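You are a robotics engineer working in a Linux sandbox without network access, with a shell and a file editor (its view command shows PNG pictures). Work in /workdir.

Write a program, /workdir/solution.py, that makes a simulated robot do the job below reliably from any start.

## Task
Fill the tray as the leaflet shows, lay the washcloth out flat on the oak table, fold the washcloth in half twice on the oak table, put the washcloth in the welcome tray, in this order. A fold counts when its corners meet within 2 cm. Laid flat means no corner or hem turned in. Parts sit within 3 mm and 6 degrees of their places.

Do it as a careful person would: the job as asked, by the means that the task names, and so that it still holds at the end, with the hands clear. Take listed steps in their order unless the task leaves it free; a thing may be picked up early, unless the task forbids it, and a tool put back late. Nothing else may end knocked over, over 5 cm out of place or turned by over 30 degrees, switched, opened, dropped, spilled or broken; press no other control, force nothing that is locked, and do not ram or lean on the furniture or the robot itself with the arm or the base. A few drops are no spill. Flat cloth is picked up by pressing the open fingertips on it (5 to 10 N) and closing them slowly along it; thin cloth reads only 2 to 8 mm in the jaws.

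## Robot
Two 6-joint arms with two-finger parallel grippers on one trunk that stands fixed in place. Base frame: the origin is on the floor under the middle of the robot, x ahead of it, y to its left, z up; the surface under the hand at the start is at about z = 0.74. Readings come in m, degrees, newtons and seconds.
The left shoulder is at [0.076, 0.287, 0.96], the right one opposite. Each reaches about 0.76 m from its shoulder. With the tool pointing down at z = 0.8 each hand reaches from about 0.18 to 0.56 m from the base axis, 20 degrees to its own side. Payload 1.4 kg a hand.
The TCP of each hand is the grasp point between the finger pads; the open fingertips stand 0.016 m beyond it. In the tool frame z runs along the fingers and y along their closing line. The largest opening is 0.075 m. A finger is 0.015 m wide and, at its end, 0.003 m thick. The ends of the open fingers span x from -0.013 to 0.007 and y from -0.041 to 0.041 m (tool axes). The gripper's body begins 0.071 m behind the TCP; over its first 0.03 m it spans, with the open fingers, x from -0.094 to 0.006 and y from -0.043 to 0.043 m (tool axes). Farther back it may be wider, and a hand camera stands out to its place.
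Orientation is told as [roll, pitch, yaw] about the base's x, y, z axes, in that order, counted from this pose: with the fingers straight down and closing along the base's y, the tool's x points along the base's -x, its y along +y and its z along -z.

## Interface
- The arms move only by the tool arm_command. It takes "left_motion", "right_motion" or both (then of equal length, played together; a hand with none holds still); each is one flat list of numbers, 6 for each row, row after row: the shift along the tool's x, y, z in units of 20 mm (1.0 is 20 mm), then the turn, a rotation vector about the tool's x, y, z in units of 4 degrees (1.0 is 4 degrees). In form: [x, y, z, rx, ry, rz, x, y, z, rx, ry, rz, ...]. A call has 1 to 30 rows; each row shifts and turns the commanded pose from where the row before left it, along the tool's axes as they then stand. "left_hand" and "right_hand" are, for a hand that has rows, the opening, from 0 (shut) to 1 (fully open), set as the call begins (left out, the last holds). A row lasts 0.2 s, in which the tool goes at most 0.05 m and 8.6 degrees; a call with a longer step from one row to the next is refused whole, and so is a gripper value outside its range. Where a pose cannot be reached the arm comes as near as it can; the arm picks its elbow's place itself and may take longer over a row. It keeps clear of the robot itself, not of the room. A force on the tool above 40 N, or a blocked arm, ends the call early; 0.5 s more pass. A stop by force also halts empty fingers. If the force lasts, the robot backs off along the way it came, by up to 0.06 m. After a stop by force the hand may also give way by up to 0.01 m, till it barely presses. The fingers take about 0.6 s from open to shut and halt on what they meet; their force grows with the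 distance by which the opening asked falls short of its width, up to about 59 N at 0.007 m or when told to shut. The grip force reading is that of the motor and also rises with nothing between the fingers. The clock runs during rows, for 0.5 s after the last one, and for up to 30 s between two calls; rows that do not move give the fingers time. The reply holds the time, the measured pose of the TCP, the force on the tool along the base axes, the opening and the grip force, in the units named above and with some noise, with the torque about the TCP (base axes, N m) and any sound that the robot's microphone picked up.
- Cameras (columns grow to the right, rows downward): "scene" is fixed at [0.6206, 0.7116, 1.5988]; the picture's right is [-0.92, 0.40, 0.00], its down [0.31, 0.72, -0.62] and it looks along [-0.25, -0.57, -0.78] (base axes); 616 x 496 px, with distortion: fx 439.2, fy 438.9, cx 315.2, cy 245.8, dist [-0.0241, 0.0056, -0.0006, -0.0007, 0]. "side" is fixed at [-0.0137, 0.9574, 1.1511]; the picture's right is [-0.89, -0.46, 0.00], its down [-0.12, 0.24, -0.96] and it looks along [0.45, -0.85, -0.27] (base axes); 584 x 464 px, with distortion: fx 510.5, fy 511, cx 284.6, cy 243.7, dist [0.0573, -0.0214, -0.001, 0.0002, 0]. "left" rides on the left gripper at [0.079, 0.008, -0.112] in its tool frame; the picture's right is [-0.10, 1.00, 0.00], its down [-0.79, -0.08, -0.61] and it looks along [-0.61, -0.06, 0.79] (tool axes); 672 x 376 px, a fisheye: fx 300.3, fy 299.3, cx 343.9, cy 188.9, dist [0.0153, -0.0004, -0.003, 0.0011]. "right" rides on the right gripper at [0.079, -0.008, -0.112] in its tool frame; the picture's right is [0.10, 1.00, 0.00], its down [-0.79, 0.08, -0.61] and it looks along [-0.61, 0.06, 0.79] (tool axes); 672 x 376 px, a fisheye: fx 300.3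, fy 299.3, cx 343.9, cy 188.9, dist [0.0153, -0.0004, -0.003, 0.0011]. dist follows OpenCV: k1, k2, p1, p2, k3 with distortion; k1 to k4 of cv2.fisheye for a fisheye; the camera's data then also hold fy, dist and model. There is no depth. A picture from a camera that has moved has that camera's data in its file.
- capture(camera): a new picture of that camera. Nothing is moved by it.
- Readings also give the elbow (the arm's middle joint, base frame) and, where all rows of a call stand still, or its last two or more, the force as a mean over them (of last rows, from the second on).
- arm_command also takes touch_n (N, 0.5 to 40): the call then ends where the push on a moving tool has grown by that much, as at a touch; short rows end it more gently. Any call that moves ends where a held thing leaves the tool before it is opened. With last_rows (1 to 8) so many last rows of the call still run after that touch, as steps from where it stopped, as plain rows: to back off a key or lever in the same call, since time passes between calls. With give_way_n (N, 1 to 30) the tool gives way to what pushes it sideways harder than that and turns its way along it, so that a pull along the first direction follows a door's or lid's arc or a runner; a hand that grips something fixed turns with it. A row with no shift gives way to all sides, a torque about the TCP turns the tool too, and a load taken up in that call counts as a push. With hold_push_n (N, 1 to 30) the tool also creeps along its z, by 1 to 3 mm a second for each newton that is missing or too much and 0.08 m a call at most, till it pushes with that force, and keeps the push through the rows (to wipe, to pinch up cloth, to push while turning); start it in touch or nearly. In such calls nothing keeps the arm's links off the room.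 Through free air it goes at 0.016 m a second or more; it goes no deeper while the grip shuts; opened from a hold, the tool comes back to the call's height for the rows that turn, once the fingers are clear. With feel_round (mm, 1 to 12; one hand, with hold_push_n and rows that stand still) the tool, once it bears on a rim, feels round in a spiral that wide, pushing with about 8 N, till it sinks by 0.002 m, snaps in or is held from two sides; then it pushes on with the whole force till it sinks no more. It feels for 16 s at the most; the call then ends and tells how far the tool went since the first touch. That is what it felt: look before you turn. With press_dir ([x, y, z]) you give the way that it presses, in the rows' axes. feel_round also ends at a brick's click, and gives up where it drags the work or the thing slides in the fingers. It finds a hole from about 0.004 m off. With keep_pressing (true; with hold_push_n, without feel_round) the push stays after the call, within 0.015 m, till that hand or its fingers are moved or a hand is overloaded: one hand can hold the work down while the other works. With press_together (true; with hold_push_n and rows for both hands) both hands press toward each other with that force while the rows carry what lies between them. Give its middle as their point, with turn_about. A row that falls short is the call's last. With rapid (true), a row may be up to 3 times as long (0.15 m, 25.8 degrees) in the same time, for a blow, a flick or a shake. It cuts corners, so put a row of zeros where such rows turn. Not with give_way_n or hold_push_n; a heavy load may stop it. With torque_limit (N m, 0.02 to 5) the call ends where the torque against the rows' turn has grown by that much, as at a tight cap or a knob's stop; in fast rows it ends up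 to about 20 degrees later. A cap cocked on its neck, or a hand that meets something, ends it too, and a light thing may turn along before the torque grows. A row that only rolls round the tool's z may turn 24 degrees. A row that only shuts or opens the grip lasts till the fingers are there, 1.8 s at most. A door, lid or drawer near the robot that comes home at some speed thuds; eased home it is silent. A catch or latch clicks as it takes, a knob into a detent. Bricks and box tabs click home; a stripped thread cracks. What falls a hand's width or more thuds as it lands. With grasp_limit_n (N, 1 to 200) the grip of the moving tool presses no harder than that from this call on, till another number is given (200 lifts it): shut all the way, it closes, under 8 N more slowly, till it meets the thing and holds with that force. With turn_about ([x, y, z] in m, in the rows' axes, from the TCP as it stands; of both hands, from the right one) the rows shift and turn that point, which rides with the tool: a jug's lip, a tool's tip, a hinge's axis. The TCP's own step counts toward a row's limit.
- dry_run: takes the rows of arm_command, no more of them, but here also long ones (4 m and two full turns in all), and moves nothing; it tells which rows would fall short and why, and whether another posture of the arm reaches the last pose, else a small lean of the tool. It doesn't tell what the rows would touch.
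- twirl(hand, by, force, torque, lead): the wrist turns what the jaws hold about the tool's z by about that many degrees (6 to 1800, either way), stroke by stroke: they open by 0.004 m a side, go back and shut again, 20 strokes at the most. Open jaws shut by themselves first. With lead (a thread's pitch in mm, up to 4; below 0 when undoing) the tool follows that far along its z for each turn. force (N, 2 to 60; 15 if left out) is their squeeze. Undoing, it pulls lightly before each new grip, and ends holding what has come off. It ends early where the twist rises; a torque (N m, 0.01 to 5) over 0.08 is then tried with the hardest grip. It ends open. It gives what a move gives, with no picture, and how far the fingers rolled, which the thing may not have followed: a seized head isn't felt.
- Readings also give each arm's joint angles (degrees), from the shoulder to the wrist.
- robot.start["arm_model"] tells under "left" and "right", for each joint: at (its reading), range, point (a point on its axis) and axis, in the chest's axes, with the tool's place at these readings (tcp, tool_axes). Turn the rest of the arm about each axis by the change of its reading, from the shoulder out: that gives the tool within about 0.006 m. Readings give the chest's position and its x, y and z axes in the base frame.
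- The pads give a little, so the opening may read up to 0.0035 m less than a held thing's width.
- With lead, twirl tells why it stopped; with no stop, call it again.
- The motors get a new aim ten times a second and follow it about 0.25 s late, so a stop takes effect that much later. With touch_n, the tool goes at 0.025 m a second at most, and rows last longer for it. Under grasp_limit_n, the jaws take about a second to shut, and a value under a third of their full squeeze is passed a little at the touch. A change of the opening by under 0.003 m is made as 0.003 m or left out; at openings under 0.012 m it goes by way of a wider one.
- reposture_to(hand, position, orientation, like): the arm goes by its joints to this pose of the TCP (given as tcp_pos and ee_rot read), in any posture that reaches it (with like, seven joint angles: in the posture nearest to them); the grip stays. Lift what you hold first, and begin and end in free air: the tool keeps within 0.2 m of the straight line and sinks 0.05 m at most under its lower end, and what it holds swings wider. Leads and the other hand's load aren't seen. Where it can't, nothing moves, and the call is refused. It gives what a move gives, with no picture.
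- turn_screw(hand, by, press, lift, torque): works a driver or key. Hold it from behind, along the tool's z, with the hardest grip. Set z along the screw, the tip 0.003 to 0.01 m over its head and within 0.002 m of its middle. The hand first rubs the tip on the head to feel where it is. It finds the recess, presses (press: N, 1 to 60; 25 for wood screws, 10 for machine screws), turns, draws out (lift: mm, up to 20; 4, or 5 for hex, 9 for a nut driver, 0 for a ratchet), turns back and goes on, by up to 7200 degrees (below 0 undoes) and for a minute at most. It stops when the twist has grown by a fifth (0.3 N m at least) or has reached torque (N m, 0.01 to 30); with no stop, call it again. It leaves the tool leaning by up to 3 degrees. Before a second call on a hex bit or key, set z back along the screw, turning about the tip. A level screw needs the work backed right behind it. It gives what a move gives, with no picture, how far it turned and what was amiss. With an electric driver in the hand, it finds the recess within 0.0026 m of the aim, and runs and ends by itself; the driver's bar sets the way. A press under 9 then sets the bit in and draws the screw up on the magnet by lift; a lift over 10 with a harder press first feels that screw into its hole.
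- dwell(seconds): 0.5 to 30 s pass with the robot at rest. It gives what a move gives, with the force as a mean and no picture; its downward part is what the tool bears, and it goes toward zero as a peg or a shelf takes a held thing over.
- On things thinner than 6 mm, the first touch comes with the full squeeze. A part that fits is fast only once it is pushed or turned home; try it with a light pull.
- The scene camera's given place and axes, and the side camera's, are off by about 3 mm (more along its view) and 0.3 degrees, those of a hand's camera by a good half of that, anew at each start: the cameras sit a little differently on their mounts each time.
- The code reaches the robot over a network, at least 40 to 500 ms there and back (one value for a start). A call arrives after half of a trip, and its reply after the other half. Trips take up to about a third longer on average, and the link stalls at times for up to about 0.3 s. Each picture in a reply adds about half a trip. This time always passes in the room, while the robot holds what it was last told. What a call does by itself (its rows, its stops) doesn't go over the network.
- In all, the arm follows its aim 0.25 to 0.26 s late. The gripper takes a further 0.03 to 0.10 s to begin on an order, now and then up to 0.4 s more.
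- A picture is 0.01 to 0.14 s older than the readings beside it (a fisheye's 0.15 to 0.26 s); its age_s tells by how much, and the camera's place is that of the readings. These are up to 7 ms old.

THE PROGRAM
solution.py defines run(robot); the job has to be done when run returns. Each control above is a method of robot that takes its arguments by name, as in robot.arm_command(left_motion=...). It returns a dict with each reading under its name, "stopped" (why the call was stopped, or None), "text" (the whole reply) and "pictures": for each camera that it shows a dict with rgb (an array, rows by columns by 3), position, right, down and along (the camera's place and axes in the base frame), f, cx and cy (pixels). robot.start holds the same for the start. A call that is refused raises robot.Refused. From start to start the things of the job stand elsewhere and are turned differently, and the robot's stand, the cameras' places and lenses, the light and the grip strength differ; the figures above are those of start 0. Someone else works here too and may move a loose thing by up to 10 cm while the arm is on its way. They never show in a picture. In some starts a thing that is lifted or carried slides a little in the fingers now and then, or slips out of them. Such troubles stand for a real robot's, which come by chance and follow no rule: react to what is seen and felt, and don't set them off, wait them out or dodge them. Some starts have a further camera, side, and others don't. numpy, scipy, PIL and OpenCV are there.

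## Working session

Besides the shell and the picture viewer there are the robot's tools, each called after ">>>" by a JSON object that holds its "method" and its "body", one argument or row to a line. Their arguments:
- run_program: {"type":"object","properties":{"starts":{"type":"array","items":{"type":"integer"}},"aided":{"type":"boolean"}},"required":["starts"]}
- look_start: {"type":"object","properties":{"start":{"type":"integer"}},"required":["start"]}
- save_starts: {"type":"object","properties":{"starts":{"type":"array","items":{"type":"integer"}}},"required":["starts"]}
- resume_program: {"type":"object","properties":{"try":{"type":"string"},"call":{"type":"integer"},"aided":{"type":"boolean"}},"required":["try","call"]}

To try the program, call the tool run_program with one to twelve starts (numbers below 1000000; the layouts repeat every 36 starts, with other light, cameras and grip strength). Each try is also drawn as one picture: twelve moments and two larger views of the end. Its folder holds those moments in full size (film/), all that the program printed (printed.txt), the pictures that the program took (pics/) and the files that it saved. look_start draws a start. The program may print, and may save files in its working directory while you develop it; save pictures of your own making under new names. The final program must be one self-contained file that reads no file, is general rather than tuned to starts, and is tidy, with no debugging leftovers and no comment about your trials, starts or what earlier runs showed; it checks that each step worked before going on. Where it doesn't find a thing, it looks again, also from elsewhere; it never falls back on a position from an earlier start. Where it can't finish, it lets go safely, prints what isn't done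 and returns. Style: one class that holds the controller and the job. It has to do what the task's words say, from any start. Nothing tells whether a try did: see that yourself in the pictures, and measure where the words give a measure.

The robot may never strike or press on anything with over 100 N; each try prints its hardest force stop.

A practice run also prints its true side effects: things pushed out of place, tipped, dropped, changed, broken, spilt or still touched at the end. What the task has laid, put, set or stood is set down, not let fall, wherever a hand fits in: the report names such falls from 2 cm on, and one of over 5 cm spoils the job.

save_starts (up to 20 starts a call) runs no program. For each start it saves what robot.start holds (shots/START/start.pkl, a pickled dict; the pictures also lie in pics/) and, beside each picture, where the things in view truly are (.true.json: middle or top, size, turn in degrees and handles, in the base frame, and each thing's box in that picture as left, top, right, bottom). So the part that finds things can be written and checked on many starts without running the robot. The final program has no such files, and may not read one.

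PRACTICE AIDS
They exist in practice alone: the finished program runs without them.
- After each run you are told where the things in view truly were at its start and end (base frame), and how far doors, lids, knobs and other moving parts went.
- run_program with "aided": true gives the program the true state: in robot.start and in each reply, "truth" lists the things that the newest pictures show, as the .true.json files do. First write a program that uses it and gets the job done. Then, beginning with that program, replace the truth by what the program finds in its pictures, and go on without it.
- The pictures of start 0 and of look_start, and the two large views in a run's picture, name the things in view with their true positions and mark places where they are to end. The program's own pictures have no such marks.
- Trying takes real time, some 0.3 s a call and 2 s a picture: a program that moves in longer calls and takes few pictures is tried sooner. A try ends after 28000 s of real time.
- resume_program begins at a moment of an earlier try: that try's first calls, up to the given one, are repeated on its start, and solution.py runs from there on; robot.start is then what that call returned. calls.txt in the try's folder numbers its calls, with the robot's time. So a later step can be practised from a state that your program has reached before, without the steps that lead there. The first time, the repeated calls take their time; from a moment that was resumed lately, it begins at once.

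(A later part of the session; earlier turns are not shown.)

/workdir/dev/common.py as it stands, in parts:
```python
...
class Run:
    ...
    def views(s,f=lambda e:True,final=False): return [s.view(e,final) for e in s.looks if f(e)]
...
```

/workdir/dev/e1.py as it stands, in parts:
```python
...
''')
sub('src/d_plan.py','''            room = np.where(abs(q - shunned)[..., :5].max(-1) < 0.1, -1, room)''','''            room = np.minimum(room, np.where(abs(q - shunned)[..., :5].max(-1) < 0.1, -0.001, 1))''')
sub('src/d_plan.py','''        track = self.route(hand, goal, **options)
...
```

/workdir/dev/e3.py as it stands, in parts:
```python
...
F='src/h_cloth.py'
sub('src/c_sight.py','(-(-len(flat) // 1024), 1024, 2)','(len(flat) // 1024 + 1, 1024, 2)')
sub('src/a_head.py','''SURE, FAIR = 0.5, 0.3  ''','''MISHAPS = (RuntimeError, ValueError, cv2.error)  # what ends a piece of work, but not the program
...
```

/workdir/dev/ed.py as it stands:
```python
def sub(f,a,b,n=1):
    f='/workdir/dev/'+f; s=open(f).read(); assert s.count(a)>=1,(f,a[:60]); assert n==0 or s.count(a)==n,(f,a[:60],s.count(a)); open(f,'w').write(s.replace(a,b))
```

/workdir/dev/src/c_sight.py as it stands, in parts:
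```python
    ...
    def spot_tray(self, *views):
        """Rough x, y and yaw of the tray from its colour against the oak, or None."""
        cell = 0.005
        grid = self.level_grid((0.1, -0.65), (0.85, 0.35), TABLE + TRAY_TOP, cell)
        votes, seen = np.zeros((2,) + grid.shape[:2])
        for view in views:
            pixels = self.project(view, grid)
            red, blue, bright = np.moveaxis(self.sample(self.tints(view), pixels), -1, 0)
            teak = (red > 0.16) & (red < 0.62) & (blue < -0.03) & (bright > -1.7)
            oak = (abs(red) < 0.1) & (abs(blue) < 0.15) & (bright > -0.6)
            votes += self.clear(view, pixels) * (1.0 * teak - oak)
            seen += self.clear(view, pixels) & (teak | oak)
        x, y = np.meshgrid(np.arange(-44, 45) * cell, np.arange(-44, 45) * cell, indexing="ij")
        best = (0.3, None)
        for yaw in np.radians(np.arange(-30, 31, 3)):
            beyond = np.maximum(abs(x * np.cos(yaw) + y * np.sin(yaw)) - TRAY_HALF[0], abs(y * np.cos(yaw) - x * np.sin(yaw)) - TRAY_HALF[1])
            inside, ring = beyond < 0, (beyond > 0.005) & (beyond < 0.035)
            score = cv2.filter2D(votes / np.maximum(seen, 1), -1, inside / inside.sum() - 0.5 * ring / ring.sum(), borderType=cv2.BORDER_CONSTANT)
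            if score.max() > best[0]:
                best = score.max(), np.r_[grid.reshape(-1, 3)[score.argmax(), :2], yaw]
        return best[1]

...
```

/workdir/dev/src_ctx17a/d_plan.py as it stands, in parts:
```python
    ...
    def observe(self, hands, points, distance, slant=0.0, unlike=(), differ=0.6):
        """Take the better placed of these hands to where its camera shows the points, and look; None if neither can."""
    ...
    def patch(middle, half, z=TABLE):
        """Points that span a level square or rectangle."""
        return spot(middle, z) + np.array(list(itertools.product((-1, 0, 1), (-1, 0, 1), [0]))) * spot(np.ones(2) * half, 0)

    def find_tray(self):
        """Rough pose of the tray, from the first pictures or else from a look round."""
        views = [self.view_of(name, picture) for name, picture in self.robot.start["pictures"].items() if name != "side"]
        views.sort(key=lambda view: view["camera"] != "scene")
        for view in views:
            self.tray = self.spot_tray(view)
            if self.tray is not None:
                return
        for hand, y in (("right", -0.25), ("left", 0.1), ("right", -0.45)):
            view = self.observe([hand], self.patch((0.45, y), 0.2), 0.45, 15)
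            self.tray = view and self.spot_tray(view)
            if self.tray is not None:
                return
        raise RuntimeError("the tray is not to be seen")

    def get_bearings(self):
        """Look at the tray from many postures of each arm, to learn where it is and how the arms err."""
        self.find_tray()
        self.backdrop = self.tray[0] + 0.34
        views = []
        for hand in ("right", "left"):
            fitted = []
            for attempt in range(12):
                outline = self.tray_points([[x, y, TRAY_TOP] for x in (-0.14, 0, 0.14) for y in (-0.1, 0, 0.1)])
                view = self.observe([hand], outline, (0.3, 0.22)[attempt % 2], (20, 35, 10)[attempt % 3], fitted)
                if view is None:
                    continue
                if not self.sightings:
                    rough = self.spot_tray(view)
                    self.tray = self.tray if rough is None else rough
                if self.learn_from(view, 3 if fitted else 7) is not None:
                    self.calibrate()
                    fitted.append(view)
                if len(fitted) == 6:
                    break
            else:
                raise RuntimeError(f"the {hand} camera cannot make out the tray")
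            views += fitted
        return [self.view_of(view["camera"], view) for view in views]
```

```bash
cd /workdir/dev; python3 - <<'E'
from ed import sub
f='src/d_plan.py'
s=open(f).read()
a=s.index('        views.sort(key=lambda view: view["camera"] != "scene")'); b=s.index('    def get_bearings(')
s=s[:a]+'''        self.tray = self.spot_tray(*views)
        for hand, y in (("right", -0.25), ("left", 0.1), ("right", -0.45)):
            if self.tray is None:
                view = self.observe([hand], self.patch((0.45, y), 0.2), 0.45, 15)
                self.tray = view and self.spot_tray(view)
        if self.tray is None:
            raise RuntimeError("the tray is not to be seen")

'''+s[b:]
open(f,'w').write(s)
sub('src/c_sight.py','best = (0.3, None)','best = (0.4, None)')
E
python3 build.py; grep -vE "^\S+ \S+ +(miss|true)" ../runs/073_start374/notes.txt | grep -A200 -m1 "flower" | grep -E "flower|TROUBLE|load|rake|block" | cut -c1-150 | head -120
```

```text
[68 t=133] plan flower False left 2.608 pitch -25 yaw -50.45
[70 t=138]   track flower True [-1.8  1.4  0. ] err [-0.1  0.7  0. ]
[72 t=140]   track flower True [ 0.7 -2.8  0. ] err [ 0.6 -2.1  0. ]
[79 t=150]   load 1 [ 0.2 -0.4  0. ] [ 0.   0.1 -0. ] w 5.5 
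[87 t=159]   track flower True [1.3 2.  0. ] err [ 0.5 -0.6  0.1]
[87 t=159] plan flower False left 2.258 pitch -25 yaw -51.41
[89 t=165]   track flower True [-0.4 -0.4  0. ] err [ 0.4 -0.8  0.1]
[91 t=167]   track flower True [-0.1 -0.7  0. ] err [ 0.2 -1.5  0.1]
[98 t=175]   load 1 [0.8 0.  0.6] [ 0. -0.  0.] w 5.3 
[106 t=184]   track flower True [-0.2 -0.3  0. ] err [-0.6 -1.9  0.1]
[106 t=184] plan flower False left 2.321 pitch -25 yaw -52.4
[108 t=190]   track flower True [-0.5  1.2  0. ] err [-1.2 -0.7  0.1]
[110 t=191]   track flower True [ 0.6 -0.9  0. ] err [-0.5 -1.5  0.1]
[117 t=200]   load 1 [ 0.3 -0.2  0.2] [ 0.  0. -0.] w 5.3 
[125 t=209]   track flower True [1.2 0.1 0. ] err [ 1.2 -1.9  0.1]
[125 t=209] plan flower False left 2.385 pitch -25 yaw -53.4
[127 t=214]   track flower True [-1.   0.7  0. ] err [ 0.5 -0.9  0.1]
[129 t=215]   track flower True [-0.  -0.4  0. ] err [ 0.4 -1.4  0.1]
[136 t=223]   load 1 [ 0.5 -0.3  0.3] [ 0. -0. -0.] w 5.3 
[144 t=233]   track flower True [ 0.6 -0.1  0. ] err [-0.3 -1.4  0.1]
[144 t=233] plan flower False left 2.46 pitch -25 yaw -54.59
[146 t=238]   track flower True [0.5 1.3 0. ] err [0.5 0.1 0.1]
[148 t=240]   track flower True [-0.7 -0.3  0. ] err [-0.1 -0.1  0.1]
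[156 t=249]   load 1 [ 0.4 -0.   0.3] [ 0. -0.  0.] w 5.3 
[164 t=258]   track flower True [ 1.  -0.4  0. ] err [ 0.7 -1.2  0.1]
[164 t=258] plan flower False left 2.52 pitch -25 yaw -55.53
[166 t=262]   track flower True [-0.2  1.1  0. ] err [ 0.6 -0.1  0.1]
[168 t=264]   track flower True [-0.2 -1.4  0. ] err [ 0.3 -1.5  0.1]
[176 t=273]   load 1 [ 0.5 -0.   0.3] [ 0. -0.  0.] w 5.3 
[184 t=282]   track flower True [0.2 0.9 0. ] err [ 0.  -1.7  0.1]
[184 t=282] plan flower False left 2.647 pitch -25 yaw -57.5
[186 t=287]   track flower True [0.4 0.9 0. ] err [ 0.6 -0.7  0.1]
[188 t=288]   track flower True [-0.7 -0.   0. ] err [-0.1 -0.7  0.1]
[196 t=297]   load 1 [0.1 0.1 0. ] [-0.  0.  0.] w 5.5 
[204 t=307]   track flower True [0.8 0.8 0. ] err [ 0.7 -0.7  0.1]
[204 t=307] plan flower False right 2.659 pitch 5 yaw -44.24
[207 t=322]   track flower True [-1.6  2.2  0. ] err [-0.7  1.7  0.1]
[209 t=323]   track flower True [1.1 0.1 0. ] err [0.3 1.7 0.1]
[217 t=337]   load 1 [ 0.1  0.9 -0.1] [-0.   0.   0.1] w 5.5 
[225 t=346]   track flower True [-2.  -2.7  0. ] err [ 2.4 -0.9  0.1]
[237 t=365]   load 1 [ 0.5  0.2 -1.1] [ 0.1  0.5 -0.1] w 28.8 
[265 t=407]   load 1 [-1.2 -0.4  0.6] [ 0.1 -0.6 -0. ] w 28.5 
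[268 t=410]   load 1 [ 0.9  0.3 -0.2] [-0.1  0.8  0. ] w 28.5 
[292 t=438]   load 1 [-1.5  0.  -0.1] [ 0.  -0.9 -0. ] w 28.5 
[295 t=442]   load 1 [ 1.1 -0.1 -0.4] [0.1 0.8 0. ] w 28.5 
[320 t=469]   load 1 [-0.5 -0.1  0.1] [ 0.  -0.1 -0. ] w 28.3 
[323 t=472]   load 1 [ 0.5 -0.2 -0.2] [ 0.   0.5 -0. ] w 28.3 
[346 t=498]   load 1 [-0.6 -0.3  1.6] [ 0.1 -0.2 -0. ] w 28.5 
[349 t=501]   load 1 [0. 0. 0.] [0. 0. 0.] w 28.5 POOR
[349 t=501] TROUBLE the vase and its place are not to be made out
[353 t=508]   load 1 [-0.2 -0.   0.1] [-0.1  0.2  0. ] w 28.5 
[380 t=556]   load 1 [0.2 0.5 0.6] [ 0.1  0.2 -0.1] w 28.8 
[383 t=560]   load 1 [-0.6 -0.1  0.4] [-0.  -0.7 -0. ] w 28.8 
[480 t=815] plan flower False left 2.242 pitch -20 yaw -46.36
[483 t=828]   track flower True [-2.6  0.9  0. ] err [-1.4 -1.8  0.1]
[485 t=830]   track flower True [ 1.4 -0.1  0. ] err [ 0.  -1.9  0.1]
[494 t=840]   load 1 [-0.1 -0.3 -0.2] [-0.   0.1 -0.1] w 5 
[502 t=849]   track flower True [-1.4 -1.5  0. ] err [-0.9 -3.5  0.1]
[502 t=849] plan flower False left 2.26 pitch -20 yaw -46.64
[504 t=856]   track flower True [0.  0.1 0. ] err [-0.9 -3.4  0.1]
[506 t=857]   track flower True [-0.3  0.8  0. ] err [-1.1 -2.5  0.1]
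[514 t=866]   load 1 [ 0.2 -0.2  0.1] [-0.  -0.  -0.1] w 5 
[522 t=875]   track flower True [-1.3 -2.5  0. ] err [-1.7 -3.4  0.1]
[522 t=875] plan flower False left 2.246 pitch -25 yaw -47.9
[524 t=880]   track flower True [0.5 0.2 0. ] err [-1.3 -3.3  0.1]
[526 t=882]   track flower True [1.  1.4 0. ] err [-0.3 -1.9  0.1]
[534 t=891]   load 1 [-0.  -0.2 -0.1] [-0.  0. -0.] w 5 
[542 t=900]   track flower True [-0.5 -2.2  0. ] err [-1.4 -2.8  0.1]
[542 t=900] plan flower False left 2.297 pitch -25 yaw -48.81
[544 t=906]   track flower True [-0.2  0.2  0. ] err [-1.6 -2.7  0.1]
[546 t=908]   track flower True [1.4 1.3 0. ] err [-0.3 -1.5  0.1]
[555 t=918]   load 1 [ 0.  -0.1 -0. ] [-0. -0. -0.] w 5 
[563 t=927]   track flower True [-0.4 -1.2  0. ] err [-1.3 -3.5  0.1]
[563 t=927] plan flower False left 2.309 pitch -25 yaw -49.01
[565 t=932]   track flower True [0.  0.5 0. ] err [-1.3 -2.9  0.1]
[567 t=934]   track flower True [1.4 1.  0. ] err [ 0.1 -2.   0.1]
[575 t=943]   load 1 [ 0.1 -0.1  0. ] [-0. -0. -0.] w 5 
[583 t=952]   track flower True [-0.5 -2.7  0. ] err [-1.6 -3.3  0.1]
[583 t=952] plan flower False left 2.329 pitch -25 yaw -49.34
[585 t=958]   track flower True [0.  0.1 0. ] err [-1.4 -3.1  0.1]
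[587 t=960]   track flower True [1.5 1.  0. ] err [-0.1 -2.2  0.1]
[596 t=970]   load 1 [ 0. -0.  0.] [-0. -0. -0.] w 5 
[604 t=979]   track flower True [-1.3 -2.1  0. ] err [-1.4 -3.7  0.1]
[604 t=979] plan flower False left 2.292 pitch -25 yaw -50.41
[606 t=984]   track flower True [0.1 0.  0. ] err [-1.3 -3.7  0.1]
[608 t=986]   track flower True [2.  1.6 0. ] err [ 0.6 -2.2  0.1]
[616 t=995]   load 1 [-0.1 -0.1 -0.1] [-0.  0. -0.] w 5 
[624 t=1004]   track flower True [-1.4 -1.4  0. ] err [-1.7 -3.   0.1]
[624 t=1004] plan flower True right 1.823 pitch -44.91 yaw 50.27
[627 t=1014]   track flower True [ 4.9 -4.5  0. ] err [ 3.2 -7.5  0.1]
[629 t=1015]   track flower True [-41.1  49.4   0. ] err [ 3.4 -7.9  0.1]
```

```bash
cd /workdir/dev; wc -l src/*.py; cat src/g_parts.py
```

```text
   177 src/a_head.py
   252 src/b_arm.py
   269 src/c_sight.py
   227 src/d_plan.py
    14 src/e_reach.py
   254 src/f_find.py
   641 src/g_parts.py
   609 src/h_cloth.py
    79 src/i_job.py
  2522 total

    # ------------------------------------------------------------------ keeping track of the parts

    def note(self, name, place, axes):
        """Remember where a part rests."""
        balls = PARTS[name]["balls"]
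        posts = [(x, y, r, z + r) for (x, y, z), r in zip(place + balls[:, :3] @ axes.T, balls[:, 3])]
        self.things[name] = dict(place=place, axes=axes, posts=posts)

    def middle(self, name):
        thing = self.things[name]
        return thing["place"] + thing["axes"] @ PARTS[name]["balls"][:, :3].mean(0)

    def surroundings(self):
        """Patches of the table round the tray."""
        return [self.patch(self.tray_points([x, y, 0]), half, TABLE + 0.02) for x, y, half in (
            (0.02, 0.27, (0.13, 0.15)), (0.2, 0.27, (0.11, 0.15)), (0.22, 0.05, (0.09, 0.15)),
            (0.17, -0.13, (0.14, 0.09)), (-0.06, -0.16, (0.14, 0.06)))]

    def survey(self):
        """Get the bearings, look round the tray and note all parts that can be made out."""
        views = self.get_bearings()
        self.find_site(views)
        views += [self.observe(HANDS, patch, 0.3, 15) for patch in self.surroundings()]
        views = [view for view in views if view is not None]
        for name in PARTS:
            found = self.find(views, name)
            if found and found[2] > SURE:
                self.note(name, *found[:2])

    def search(self, name):
        """Find a part anew, standing or fallen: first about where it was, then all round the tray."""
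        clues = [self.middle(name)] if name in self.things else self.clues
        self.clues, views = [], []
        self.things.pop(name, None)
        if "seat" in PARTS[name] and any(size((clue - self.seat(name)[0])[:2]) < 0.1 for clue in clues) and self.inspect_seat(name):
            return
        patches = [self.patch(clue, 0.11, TABLE + 0.02) for clue in clues * 2]
        for patch in patches + 2 * (self.surroundings() + [self.patch(self.tray, 0.14), self.patch((0.22, self.tray[1]), (0.06, 0.2))]):
            views.append(self.observe(HANDS, patch, 0.28, 15, views))
            views = [view for view in views if view is not None]
            found = self.find(views, name, True, clues)
            if found and found[2] > SURE / 2:
                for _ in range(1 + (name == "vase")):
                    closer = self.observe(HANDS, self.patch(found[0], 0.06, found[0][2] + 0.02), 0.22, 45, views[-1:], 1.0)
                    views += [closer] * (closer is not None)
                found = self.find(views, name, True, clues)
                if found and found[2] > SURE:
                    return self.note(name, *found[:2])
        if "seat" not in PARTS[name] or not self.inspect_seat(name):
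            raise RuntimeError(f"the {name} is not to be seen")

    def track(self, view, name, reach=12):
        """Correct a part's pose from a new picture; False if it is not about where it was."""
        thing = self.things[name]
        place, axes, match = self.fit_part([view], name, thing["place"], thing["axes"], self.resting(name, thing["axes"]),
                                           (reach, reach / 2, 4, 2.5, 2))
        if name == "flower" and abs(axes[2, 2]) < 0.9:
            place, axes = self.head_end([view], place, axes)
        if match > FAIR:
            self.note(name, spot(place, thing["place"][2]), turn(twist(axes @ thing["axes"].T) * UP) @ thing["axes"])
        return match > FAIR

    def track_tray(self, view, pivot, search=0.0):
        """Correct the tray's pose from a hand's picture, most exactly about a point of it; False if it does not match."""
        fit = self.fit_to_tray(view, search)
        if fit is None:
            return False
        change = view["axes"] @ fit["axes"].T
        found = view["place"] + change @ (self.tray_points(pivot) - fit["place"])
        yaw = self.tray[2] + twist(change)[2]
        self.tray = np.r_[(found - turn([0, 0, yaw]) @ pivot)[:2], yaw]
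        for name in self.seated:
            self.note(name, *self.seat(name))
        return True

    def refind_tray(self):
        """Look at the whole tray, which may have been moved."""
        views = []
        for _ in range(4):
            view = self.observe(HANDS, self.patch(self.tray, 0.17), 0.36, 15, views)
            if view is not None:
                views.append(view)
                if self.track_tray(view, np.zeros(3), 2):
                    return
                known, rough = self.tray, self.spot_tray(view)
                self.tray = known if rough is None else rough
                if self.track_tray(view, np.zeros(3), 4):
                    return
                self.tray = known
        raise RuntimeError("the tray cannot be made out")

    def seat(self, name):
        """The pose that a part is to have in the tray."""
        return self.tray_points(PARTS[name]["seat"]), turn([0, 0, self.tray[2] + np.pi / 2])

    # ------------------------------------------------------------------ planning grasps

    def grasps(self, name, final):
        """Tool places and axes with which a part can be taken as it rests, its widths, the openings, and costs.

        A flower is held by its head for the vase and by its stem to be laid elsewhere. Skewed jaws turn a part as they shut.
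        A way from which the camera has failed to see the part costs more.
        """
        part, place, axes = PARTS[name], self.things[name]["place"], self.things[name]["axes"]
        along, pitches = axes[:, 2], np.arange(-55, 46, 5)
        point, clear, options = place + (part["grip"] if along[2] > -0.9 else 0.011) * along, 0.003, []
        if part["square"]:
            points = place + part["mesh"].reshape(-1, 3) @ axes.T
            point, clear = spot(points.mean(0), points[:, 2].max() - 0.007), 0.012
            skews = [0] if final or name == "block" else (-22, -11, 0, 11, 22)
            for across, flip, skew in itertools.product(axes.T[abs(axes[2]) < 0.5], (90, -90), skews):
                opening = min(JAW, round(np.ptp(points @ toward(heading(across) + skew)) + 0.02, 3))
                options += [(point, facing(heading(across) + flip + skew, pitch), round(np.ptp(points @ across), 3), opening,
                             abs(skew) / 15) for pitch in pitches]
        else:
            width = 0.041 if name == "flower" else 0.03
            yaws = range(0, 360, 10) if abs(along[2]) > 0.9 else heading(along) + np.array([0] if final else [0, 180])
            cost = name == "flower" and not final
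            options = [(point, facing(yaw, pitch), width, width + 0.02, cost) for yaw in yaws for pitch in pitches]
            if abs(along[2]) < 0.9 and name != "flower" and not final:
                options += [(place + at * along, facing(yaw + skew, pitch), width, 0.05 + abs(skew) / 2000, 0.5 + abs(skew) / 10)
                            for at in (0.011, 0.024, 0.037) for yaw in yaws for skew in range(-30, 31, 15) for pitch in pitches]
        if name == "flower" and along[2] < 0.9 and not final:
            clear = 0.001
            for at, flip, pitch, roll in itertools.product((0.014, 0.024, 0.045), range(0, 360, 180 if along[2] > -0.9 else 90),
                                                           pitches[:-5], range(-45, 46, 15)):
                tool = turn(np.radians(roll) * along) @ facing(heading(along) + flip, pitch)
                rim = 0.022 * unit(along * (tool[:, 2] @ along) - tool[:, 2])
                x, _, z = (((0.063 - at) * along + np.array([0 * rim, rim])) @ tool).T
                if (x > 0.012).all() or (x < 0.8 * z - 0.02).all() or (z > 0.022).all():
                    options += [(place + at * along, turn(np.radians(skew) * UP) @ tool, 0.005, 0.024 - abs(roll) / 15000,
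                                 abs(roll) / 35 + abs(skew) / 30) for skew in range(-30, 31, 15)]
            for skew, pitch, roll in itertools.product(range(-30, 31, 15) if along[2] > -0.9 else [], range(-65, -34, 5), (-30, -15, 0, 15, 30)):
                tool = turn(np.radians(skew) * UP) @ turn(np.radians(roll) * along) @ facing(heading(along), pitch)
                back = turn(np.radians(skew) * UP) @ turn(np.radians(roll) * along) @ facing(heading(along) + 180, pitch)
                options += [(point + 0.004 * UP, axes, 0.041, 0.068, 3 + abs(skew) / 15 + abs(roll) / 30) for axes in (tool, back)]
                for side in (-1, 1):
                    tool = turn(np.radians(skew) * UP) @ facing(heading(along) + 90 * side, 0, -15 * side) @ turn([0, np.radians(pitch), 0])
                    options += [(point - 0.022 * tool[:, 2] + 0.002 * UP, tool, 0.005, 0.04, 3 + abs(skew) / 15)] * (roll == 0)
        points, tools, widths, openings, costs = (np.array(column) for column in zip(*options))
        tips = (tools[:, 2, :1] * FINGER[:4, 0] + tools[:, 2, 2:] * FINGER[:4, 2]).min(1) - abs(tools[:, 2, 1]) * (openings / 2 + 0.003)
        back = np.clip((self.floor(self.middle(name)) + clear - points[:, 2] - tips) / -tools[:, 2, 2], 0, None)
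        costs = costs + np.where(back < 0.012 + 0.003 * part["square"], 60 * back, np.inf)
        for middle, tool in self.blind:
            costs += 3 * ramp(size(tools[..., 0] - tool[:, 0]), 0.9, 0.4) * (size(middle - self.middle(name)) < 0.012)
        costs += abs(np.degrees(np.arcsin(tools[:, 2, 0])) + 25) / 60 * (abs(along[2]) > 0.9 or not final)
        return points - back[:, None] * tools[..., 2], tools, widths, openings, costs

    @staticmethod
    def retreat(tools):
        """The direction in which a tool comes to a grasp and leaves it."""
        return unit(0.35 * UP - tools[..., 2])

    def strain(self, hand, places, tools, opening, skip):
        """Cost of tool poses at the table, with the way there and up; infinite where they cannot be had."""
        if len(places) > 20000:
            return np.concatenate([self.strain(hand, *half, skip) for half in zip(*(np.array_split(rows, 2) for rows in (places, tools, opening)))])
        shifts = np.stack([0 * places, 0.025 * self.retreat(tools), 0.05 * self.retreat(tools), 0 * places + 0.04 * UP])
        q = self.joints_for(hand, places + shifts, np.broadcast_to(tools, (4,) + tools.shape))
        slack = self.slack(hand, q).min(0)
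        cost = np.where(slack > 2.5, 1.5 * ramp(slack, 14, 2) ** 2 + (q[0, :, 4] - np.pi / 2) ** 2 + 0.1 * abs(q[0, :, 5]), np.inf)
        for width in np.unique(opening[np.isfinite(cost)]):
            some = np.isfinite(cost) & (opening == width)
            room = self.room(hand, q[:3, some], width, [*skip, "arm"], low=True).min(0)
            cost[some] += np.where(room > 0.001, 2 * ramp(room, 0.015, 0) ** 2, np.inf)
        return cost + 2 * ramp(tools[:, 2, 0], -0.7, -0.92)

    def plan(self, name, targets, hands=HANDS, final=False):
        """The easiest grasp that takes a part to one of these (place, axes, cost); None if none does."""
        place, axes = self.things[name]["place"], self.things[name]["axes"]
        places, tools, widths, openings, costs = self.grasps(name, final)
        ends, turns, extras = (np.array(column) for column in zip(*targets))
        changes, best, planting = turns @ axes.T, dict(cost=np.inf), name == "flower" and final
        for hand in hands:
            taking = costs + self.strain(hand, places, tools, openings, [name])
            good = np.argsort(taking)[:min(250, np.isfinite(taking).sum())]
            if len(good):
                g, t = (index.ravel() for index in np.meshgrid(good, np.arange(len(targets))))
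                there = ends[t] + (changes[t] @ (places[g] - place)[..., None])[..., 0]
                then = changes[t] @ tools[g]
                total = taking[g] + extras[t] + self.strain(hand, there, then, widths[g] + 2 * RELEASE * (1 + planting), [name] + ["vase"] * planting)
                if final:
                    total += ramp(abs(wrap(heading(then[:, :, 1].T) - 110)), 20, 120) * 4 + 4 * ramp(then[:, 2, 0], -0.25, 0.1)
                    total[then[:, 2, 0] < -0.85] = np.inf
                k = total.argmin()
                if total[k] < best["cost"]:
                    best = dict(cost=total[k], final=final, name=name, hand=hand, width=widths[g[k]], opening=openings[g[k]],
                                offset=(places[g[k]] - place) @ axes, tool=axes.T @ tools[g[k]], place=ends[t[k]], axes=turns[t[k]], then=then[k])
        return best if "hand" in best else None

    @staticmethod
    def turned(name, axes):
        """All axes of a part that count as the same as these."""
        if name == "soap":
            return [axes * signs for signs in ((1, 1, 1), (-1, -1, 1), (1, -1, -1), (-1, 1, -1))]
        return [axes @ turn(np.radians(yaw) * UP) for yaw in range(0, 360, 10)]

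    def plan_to_seat(self, name):
        place, axes = self.seat(name)
        flip = 0.024 * UP
        return self.plan(name, [(place + flip * (option[2, 2] < 0), option, 0) for option in self.turned(name, axes)], final=True)

    def plan_to_bay(self, name):
        """A plan that lays a part in the tray's bay, as near as can be to the way in which it is best taken for its seat."""
        part, now = PARTS[name], self.things[name]["axes"]
        local = np.concatenate([part["mesh"].reshape(-1, 3)] + [part["crown"]] * (name == "flower"))
        attitudes, targets = [now] + [np.eye(3)] * int(name != "flower" and now[2, 2] < 0.9), []
        if now[2, 2] < -0.9 and not part["square"]:
            attitudes = [turn(np.radians(72 if name == "flower" else 90) * toward(way)) @ now for way in range(0, 360, 30)]
        for x, y in itertools.product((-0.09, -0.045), (-0.045, 0.045, -0.155)):
            middle = self.tray_points([x, y, BAY_FLOOR * (y > -0.1)])
            if self.gap(middle, [name]) < 0.045:
                continue
            out = heading(middle - self.arm["right"]["base"])
            for axes, yaw in itertools.product(attitudes, range(0, 360, 15)):
                axes = turn(np.radians(yaw) * UP) @ axes
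                standing = axes[2, 2] > 0.9
                lengthwise = axes[:, 0 if part["square"] else 2]
                cost = abs(wrap(heading(lengthwise) - out - 90, 180)) / 15 * (lengthwise[2] < 0.9)
                cost += 3 * (not standing and name != "flower") + 5 * size(middle[:2] - self.arm["right"]["base"][:2]) + 3 * (y < -0.1)
                points = local @ axes.T
                targets.append((middle - spot((points.max(0) + points.min(0)) / 2, points[:, 2].min()), axes, cost))
        return self.plan(name, targets) if targets else None

    # ------------------------------------------------------------------ taking and setting down

    def clear_pose(self, hand, place, axes, way=UP, below=0.0):
        """The first pose along a way from this one in which the hand and its load are above the clutter."""
< truncated lines 241-394 >
...    self.note(name, spot(self.things[name]["place"], plan["place"][2]), plan["axes"])
        return self.track(view, name)

    def mouth(self, view, name):
        """Where a picture shows the opening of a part's seat; None if it does not."""
        point = self.tray_points(spot(PARTS[name]["seat"], PARTS[name]["rim"]))
        if name == "flower":
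            _, shift, depth = self.mark(view, "vase", *self.seat("vase"), 2.5 / size(point - view["place"]))
            return self.on_level(view, self.project(view, point) + shift, point[2]) if depth > MARKED else None
        fit = self.fit_to_tray(view, 1)
        return None if fit is None else self.on_level(view, self.project(fit, point), point[2])

    def line_up(self, helped):
        """Measure the held part against the opening under it, if helped also from the side; returns that opening."""
        hand, name = self.load["hand"], self.load["name"]
        view = self.look(hand)
        self.track_tray(view, spot(PARTS[name]["seat"], TRAY_TOP))
        mouth = self.mouth(view, name)
        if mouth is None or not self.check_load(view):
            raise RuntimeError(f"the {name} and its place are not to be made out")
        side = helped and self.observe([OTHER[hand]], self.patch(mouth, 0.04, mouth[2] + 0.005), 0.2, 52, [view], 1.2)
        seen = self.mouth(side, name) if side else None
        if seen is not None:
            self.check_load(self.look(hand), dict(side, place=side["place"] + mouth - seen))
        return mouth

    def approach(self, hand, place, tool):
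        """Come down to a pose with each joint turning the same way as ever, so that its friction and its play repeat."""
        q = self.joints_for(hand, place - 0.0035 * UP, tool)
        if self.play({hand: self.within_range(hand, q - np.outer((1, 1, 0.6, 0.25, 0), RUN_UP))}):
            raise RuntimeError(f"the {hand} arm was stopped over the tray")

    def home_in(self, hand, place, tool, point):
        """Approach a pose again and again, until a point of the tool is read to be there."""
        aim = place
        for gain in (0.9, 0.6, 0.5, 0.5, 0.5, 0):
            self.approach(hand, aim, tool)
            there, axes = self.pose(hand)
            miss = place + tool @ point - there - axes @ point
            self.say("   miss", miss * 1000)
            if size(miss[:2]) < 0.0008 and abs(miss[2]) < 0.0025:
                return
            aim = aim + gain * miss

    def sink(self, hand, depth):
        place, tool = self.goal(hand)
        self.steer(hand, [(place - depth * UP, tool)], 0.005)

    def press_in(self, hand, level):
        """Let the tool creep down until its load bears; if that is above a level, feel round for the opening.

        A tool that points far forward cannot feel, as its wrist gives. Ending on a touch brings the command back to the tool.
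        """
        down = (-UP @ self.aim[hand][1]).tolist()
        stopped = self.hold_still([hand], 12, hold_push_n=4, press_dir=down)
        self.say("   crept", (self.pose(hand)[0][2] - level) * 1000, stopped, self.true_offset(self.load["name"]))
        if self.pose(hand)[0][2] > level and down[2] > 0.85:
            stopped = self.hold_still([hand], 2, hold_push_n=8, feel_round=6, press_dir=down)
            self.say("   felt", (self.pose(hand)[0][2] - level) * 1000, stopped is not None, self.true_offset(self.load["name"]))
        if not stopped:
            self.move(hand, self.goal(hand)[0] - 0.025 * UP, step=0.001, touch_n=0.5)

    def insert(self, plan):
        """Lower the held part into its seat and let go; a part that stays on the rim is lifted and tried nearer and farther."""
        hand, name = plan["hand"], plan["name"]
        seat = np.array(PARTS[name]["seat"])
        rim, flip = spot(seat, PARTS[name]["rim"]), (plan["place"][2] - TABLE - seat[2]) * UP
        spin = turn([0, 0, -self.tray[2]]) @ plan["axes"]

        def tool_at(point):
            return self.tool_for(point + flip, turn([0, 0, self.tray[2]]) @ spin, plan["then"])

        for _ in range(3):
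            known = self.tray
            if not self.track_tray(self.carry(hand, *tool_at(self.tray_points(seat))), rim, 2):
                self.refind_tray()
            if size(self.tray[:2] - known[:2]) < 0.012:
                break
        mouth = self.tray_points(rim)
        for attempt, farther in enumerate(np.array([0, 0.0015, 0.005, -0.003, 0.008, -0.006]) * (0.4 if name == "flower" else 1)):
            self.steer(hand, [tool_at(mouth + 0.03 * UP)], 0.02)
            self.approach(hand, *tool_at(mouth + 0.015 * UP))
            mouth = self.line_up(attempt > 0 or name == "flower")
            place, tool = tool_at(mouth + 0.004 * UP)
            place -= (farther + GLOSS * (name == "vase")) * unit(spot(tool[:, 0], 0))
            self.home_in(hand, place, tool, self.load["place"])
            depth = min(rim[2] - seat[2], 0.01 if name == "flower" else 0.016, (place + TIP * tool[:, 2] - mouth)[2] - 0.008)
            if name == "vase" or attempt and "flask" in name:
                self.press_in(hand, place[2] - 0.004 - depth / 2)
            else:
                self.sink(hand, self.pose(hand)[0][2] - place[2] + 0.017)
            found, axes, match = self.fit_load([self.look(hand)])
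            miss = found - flip - mouth
            self.say("insert", name, attempt, "at", miss * 1000, np.degrees(np.arccos(abs(axes[2, 2]))), match)
            if miss[2] < -0.42 * depth and size(miss[:2]) < 0.007 + abs(farther) and abs(axes[2, 2]) > 0.98:
                break
            self.sink(hand, -0.025)
            self.check_load(self.look(hand))
        else:
            raise RuntimeError(f"the {name} does not go into its place")
        bottom = tool_at(self.tray_points(seat))[0][2]
        for _ in range(1 + (name == "flower")):
            if self.pose(hand)[0][2] > bottom + 0.0015:
                self.sink(hand, self.pose(hand)[0][2] - bottom + 0.001)
        self.say("left", self.pose(hand)[0][2] - bottom)
        return self.release(plan["opening"] - 0.004 if name == "flower" else 0)

    def inspect_seat(self, name, view=None):
        """Look for a part in or on its seat, upright or cocked, from two sides unless a given picture shows it home."""
        place, axes = self.seat(name)
        if view is not None:
            self.note(name, *self.fit_part([view], name, place, axes, self.resting(name, axes, 0.001, 0.003), (14, 8, 4, 2.5, 2))[:2])
            if name != "flower" and self.sits(name) and self.shows([view], name, **self.things[name]):
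                return True
            self.note(name, place, axes)
        views = []
        for slant, distance in ((55, 0.2), (25, 0.2), (45, 0.24), (35, 0.27), (30, 0.3)):
            view = len(views) < 2 and self.observe(HANDS, self.patch(place, 0.05, TABLE + 0.05), distance, slant, views, 1.0)
            view = view and self.fit_to_tray(view, 2)
            views += [view] * bool(view)
        mouth = spot(place, TABLE + PARTS[name]["rim"])
        starts = [(place, axes), (mouth, axes)] + [
            (place if name == "flower" else mouth - 0.004 * UP, turn(lean * toward(way)) @ axes)
            for lean in ((0.1,) if name == "flower" else (0.25, 0.5)) for way in range(0, 360, 45)]
        leeway = self.resting(name, axes, 0.002, 0.004) * [1, 1, 0.2 if name == "flower" else 1, 1, 1, 1]
        trials = [self.fit_part(views, name, *start, leeway, (14, 8, 4, 2.5, 2)) for start in starts]
        found = max(trials, key=lambda trial: trial[2] + 0.05 * (trial is trials[0]))
        self.say("inspect", name, found[2], (found[0] - place) * 1000, np.degrees(np.arccos(found[1][2, 2])))
        self.things.pop(name, None)
        if self.shows(views, name, *found[:2]):
            self.note(name, *found[:2])
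        return name in self.things

    def shows(self, views, name, place, axes, **_):
        """Whether pictures bear out a pose of a part."""
        depths = [self.mark(view, name, place, axes, 3)[2] for view in views if PARTS[name]["mark"]]
        if name == "vase" and max(depths, default=0) < MARKED:
            return False
        if name == "flower" and len(views) > 1 and min(depths) > 0.6 * MARKED:
            return True
        return self.fit_part(views, name, place, axes, self.resting(name, axes) / 10, (2,))[2] > FAIR

    def sits(self, name, tries=0):
        """Whether a part was last seen upright in its seat; the more tries it has taken, the more lean will do."""
        place, axes = self.seat(name)
        thing = self.things[name]
        off = self.middle(name) - place - axes @ PARTS[name]["balls"][:, :3].mean(0)
        return size(off[:2]) < 0.004 and abs(off[2]) < 0.005 and abs(thing["axes"][2, 2]) > np.cos(np.radians(min(3.6 + 0.3 * tries, 5.5)))

    def recover(self):
        """After a mishap: put back whatever is still held, and take the hands clear of the table."""
        if self.load:
            hand, origin = self.load["hand"], self.load["origin"]
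            self.clues = [self.pose(hand)[0], origin["place"]]
            if self.width(hand) > max(self.load["width"] / 2, 0.001):
                try:
                    self.sink(hand, -np.clip(TABLE + CLUTTER + self.hang() - self.goal(hand)[0][2], 0, None))
                    self.set_down(origin)
                except RuntimeError:
                    if self.load:
                        place, axes = self.load_pose(*self.goal(hand))
                        height = (place + PARTS[self.load["name"]]["mesh"] @ axes.T)[..., 2].min() - self.floor(place)
                        self.move(hand, self.goal(hand)[0] - max(height - 0.002, 0.001) * UP, step=0.008)
                        self.release()
        self.load = None
        self.busy.clear()
        self.withdraw()

    def choose(self, name, earlier=()):
        """The next plan for a part: to its seat if that is easy once the earlier parts are seated, else to the bay."""
        things = dict(self.things)
        for other in earlier:
            self.note(other, *self.seat(other))
        direct = self.plan_to_seat(name)
        self.things = things
        if direct is not None and direct["cost"] < (5 if self.floor(self.middle(name)) > TABLE else 2.5):
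            return direct
        return self.plan_to_bay(name) or direct

    def rake(self, name):
        """Push a part that is hard to grasp into easier reach with shut fingertips; False if no hand can."""
        thing, balls, count = self.things[name], PARTS[name]["balls"], 15000
        centres = thing["place"] + balls[:, :3] @ thing["axes"].T
        middle, best = np.average(centres, 0, balls[:, 3] ** 3), dict(cost=np.inf)
        for hand in HANDS:
            out = heading(middle - self.arm[hand]["base"])
            ways, heights = toward(self.dice.uniform(0, 360, count)), self.dice.uniform(0.007, 0.022, (count, 1))
            tools = facing(out + self.dice.uniform(-20, 20, count), self.dice.uniform(-70, 20, count))
            tools = tools @ turn(self.dice.uniform(-2, 2, (count, 1)) * UP)
            start = spot(middle, self.floor(middle)) + heights * UP - (balls[:, 3].max() + 0.017) * ways - TIP * tools[..., 2]
            path = start + np.array([0.04 * self.retreat(tools)] + [far * ways for far in (0, 0.018, 0.036, 0.053, 0.07)])
            swept = centres + np.array([0.015, 0.03, 0.05])[:, None, None, None] * ways[:, None]
            free = (np.minimum(self.gap(swept, [name]), self.ground(swept + 0.012 * UP) + 0.01) - balls[:, 3]).min(-1)
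            cost = abs(size((middle + 0.05 * ways - self.arm[hand]["base"])[:, :2]) - 0.35) + 0.03 * ramp(free, 0.02, -0.01).sum(0) + heights[:, 0]
            q = self.joints_for(hand, path, np.broadcast_to(tools, (6,) + tools.shape))
            some = np.flatnonzero(self.slack(hand, q).min(0) > 2)
            room = np.concatenate([self.room(hand, q[:2, some], 0, ["arm"], True), self.room(hand, q[2:, some], 0, [name, "arm"], True)]).min(0)
            for k in some[room > 0.003]:
                if cost[k] < best["cost"]:
                    best = dict(cost=cost[k], hand=hand, path=[(place, tools[k]) for place in path[:, k]])
        if "hand" not in best:
            return False
        hand, path = best["hand"], best["path"]
        self.say("rake", name, hand, best["cost"], path[1][0], path[-1][0] - path[1][0])
        self.park(OTHER[hand])
        self.travel(hand, self.joints_for(hand, *self.clear_pose(hand, *path[1], self.retreat(path[1][1]))), 0)
        self.steer(hand, path, 0.01)
        self.rise(hand)
        self.see_block()
        return True

    def fill(self, name, earlier=()):
        """Get a part into its seat; while earlier parts are to come first, only to where they will not be in its way."""
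        sure = name in self.things
        for attempt in range(self.patience):
            with self.attempt(self.recover):
                if not sure:
                    if attempt and not self.folded:
                        self.uncover(name)
                    self.search(name)
                if self.sits(name, attempt):
                    self.seated.append(name)
                    return self.note(name, *self.seat(name))
                plan, sure = self.choose(name, earlier), False
                awkward = plan is None or plan["cost"] > max(9 - attempt, 6)
                if earlier and (awkward or plan["final"]):
                    return
                if awkward and (self.unblock(name) or self.rake(name)) or plan is None:
                    continue
                self.say("plan", name, plan["final"], plan["hand"], plan["cost"], "pitch", np.degrees(np.arcsin(plan["then"][2, 0])), "yaw", heading(-plan["then"][:, 0]))
                if not self.take(plan):
                    continue
                if plan["final"]:
                    sure = self.inspect_seat(name, self.insert(plan))
                    self.clues = [self.seat(name)[0]] * (not sure)
                else:
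                    sure = self.set_down(plan)
        if not earlier:
            raise RuntimeError(f"the {name} is not in its place")

    def check_tray(self):
        """See that the parts sit in the tray, and seat again those that do not; the flower tells for the vase too."""
        self.refind_tray()
        view = self.observe(HANDS, self.patch(self.tray_points([0.1, 0, 0]), (0.04, 0.09), TABLE + 0.05), 0.25, 35)
        view = view and self.fit_to_tray(view, 2)
        for name in ORDER:
            if name != "vase":
                self.seated.remove(name)
                self.inspect_seat(name, view)
                self.fill(name)

    def fill_tray(self):
        """Seat all parts in the leaflet's order, having first fetched those that would be hard to take later."""
        self.survey()
        for k in range(len(ORDER) - 1, 0, -1):
            self.fill(ORDER[k], ORDER[:k])
        for name in ORDER:
            self.fill(name)
        self.check_tray()
```

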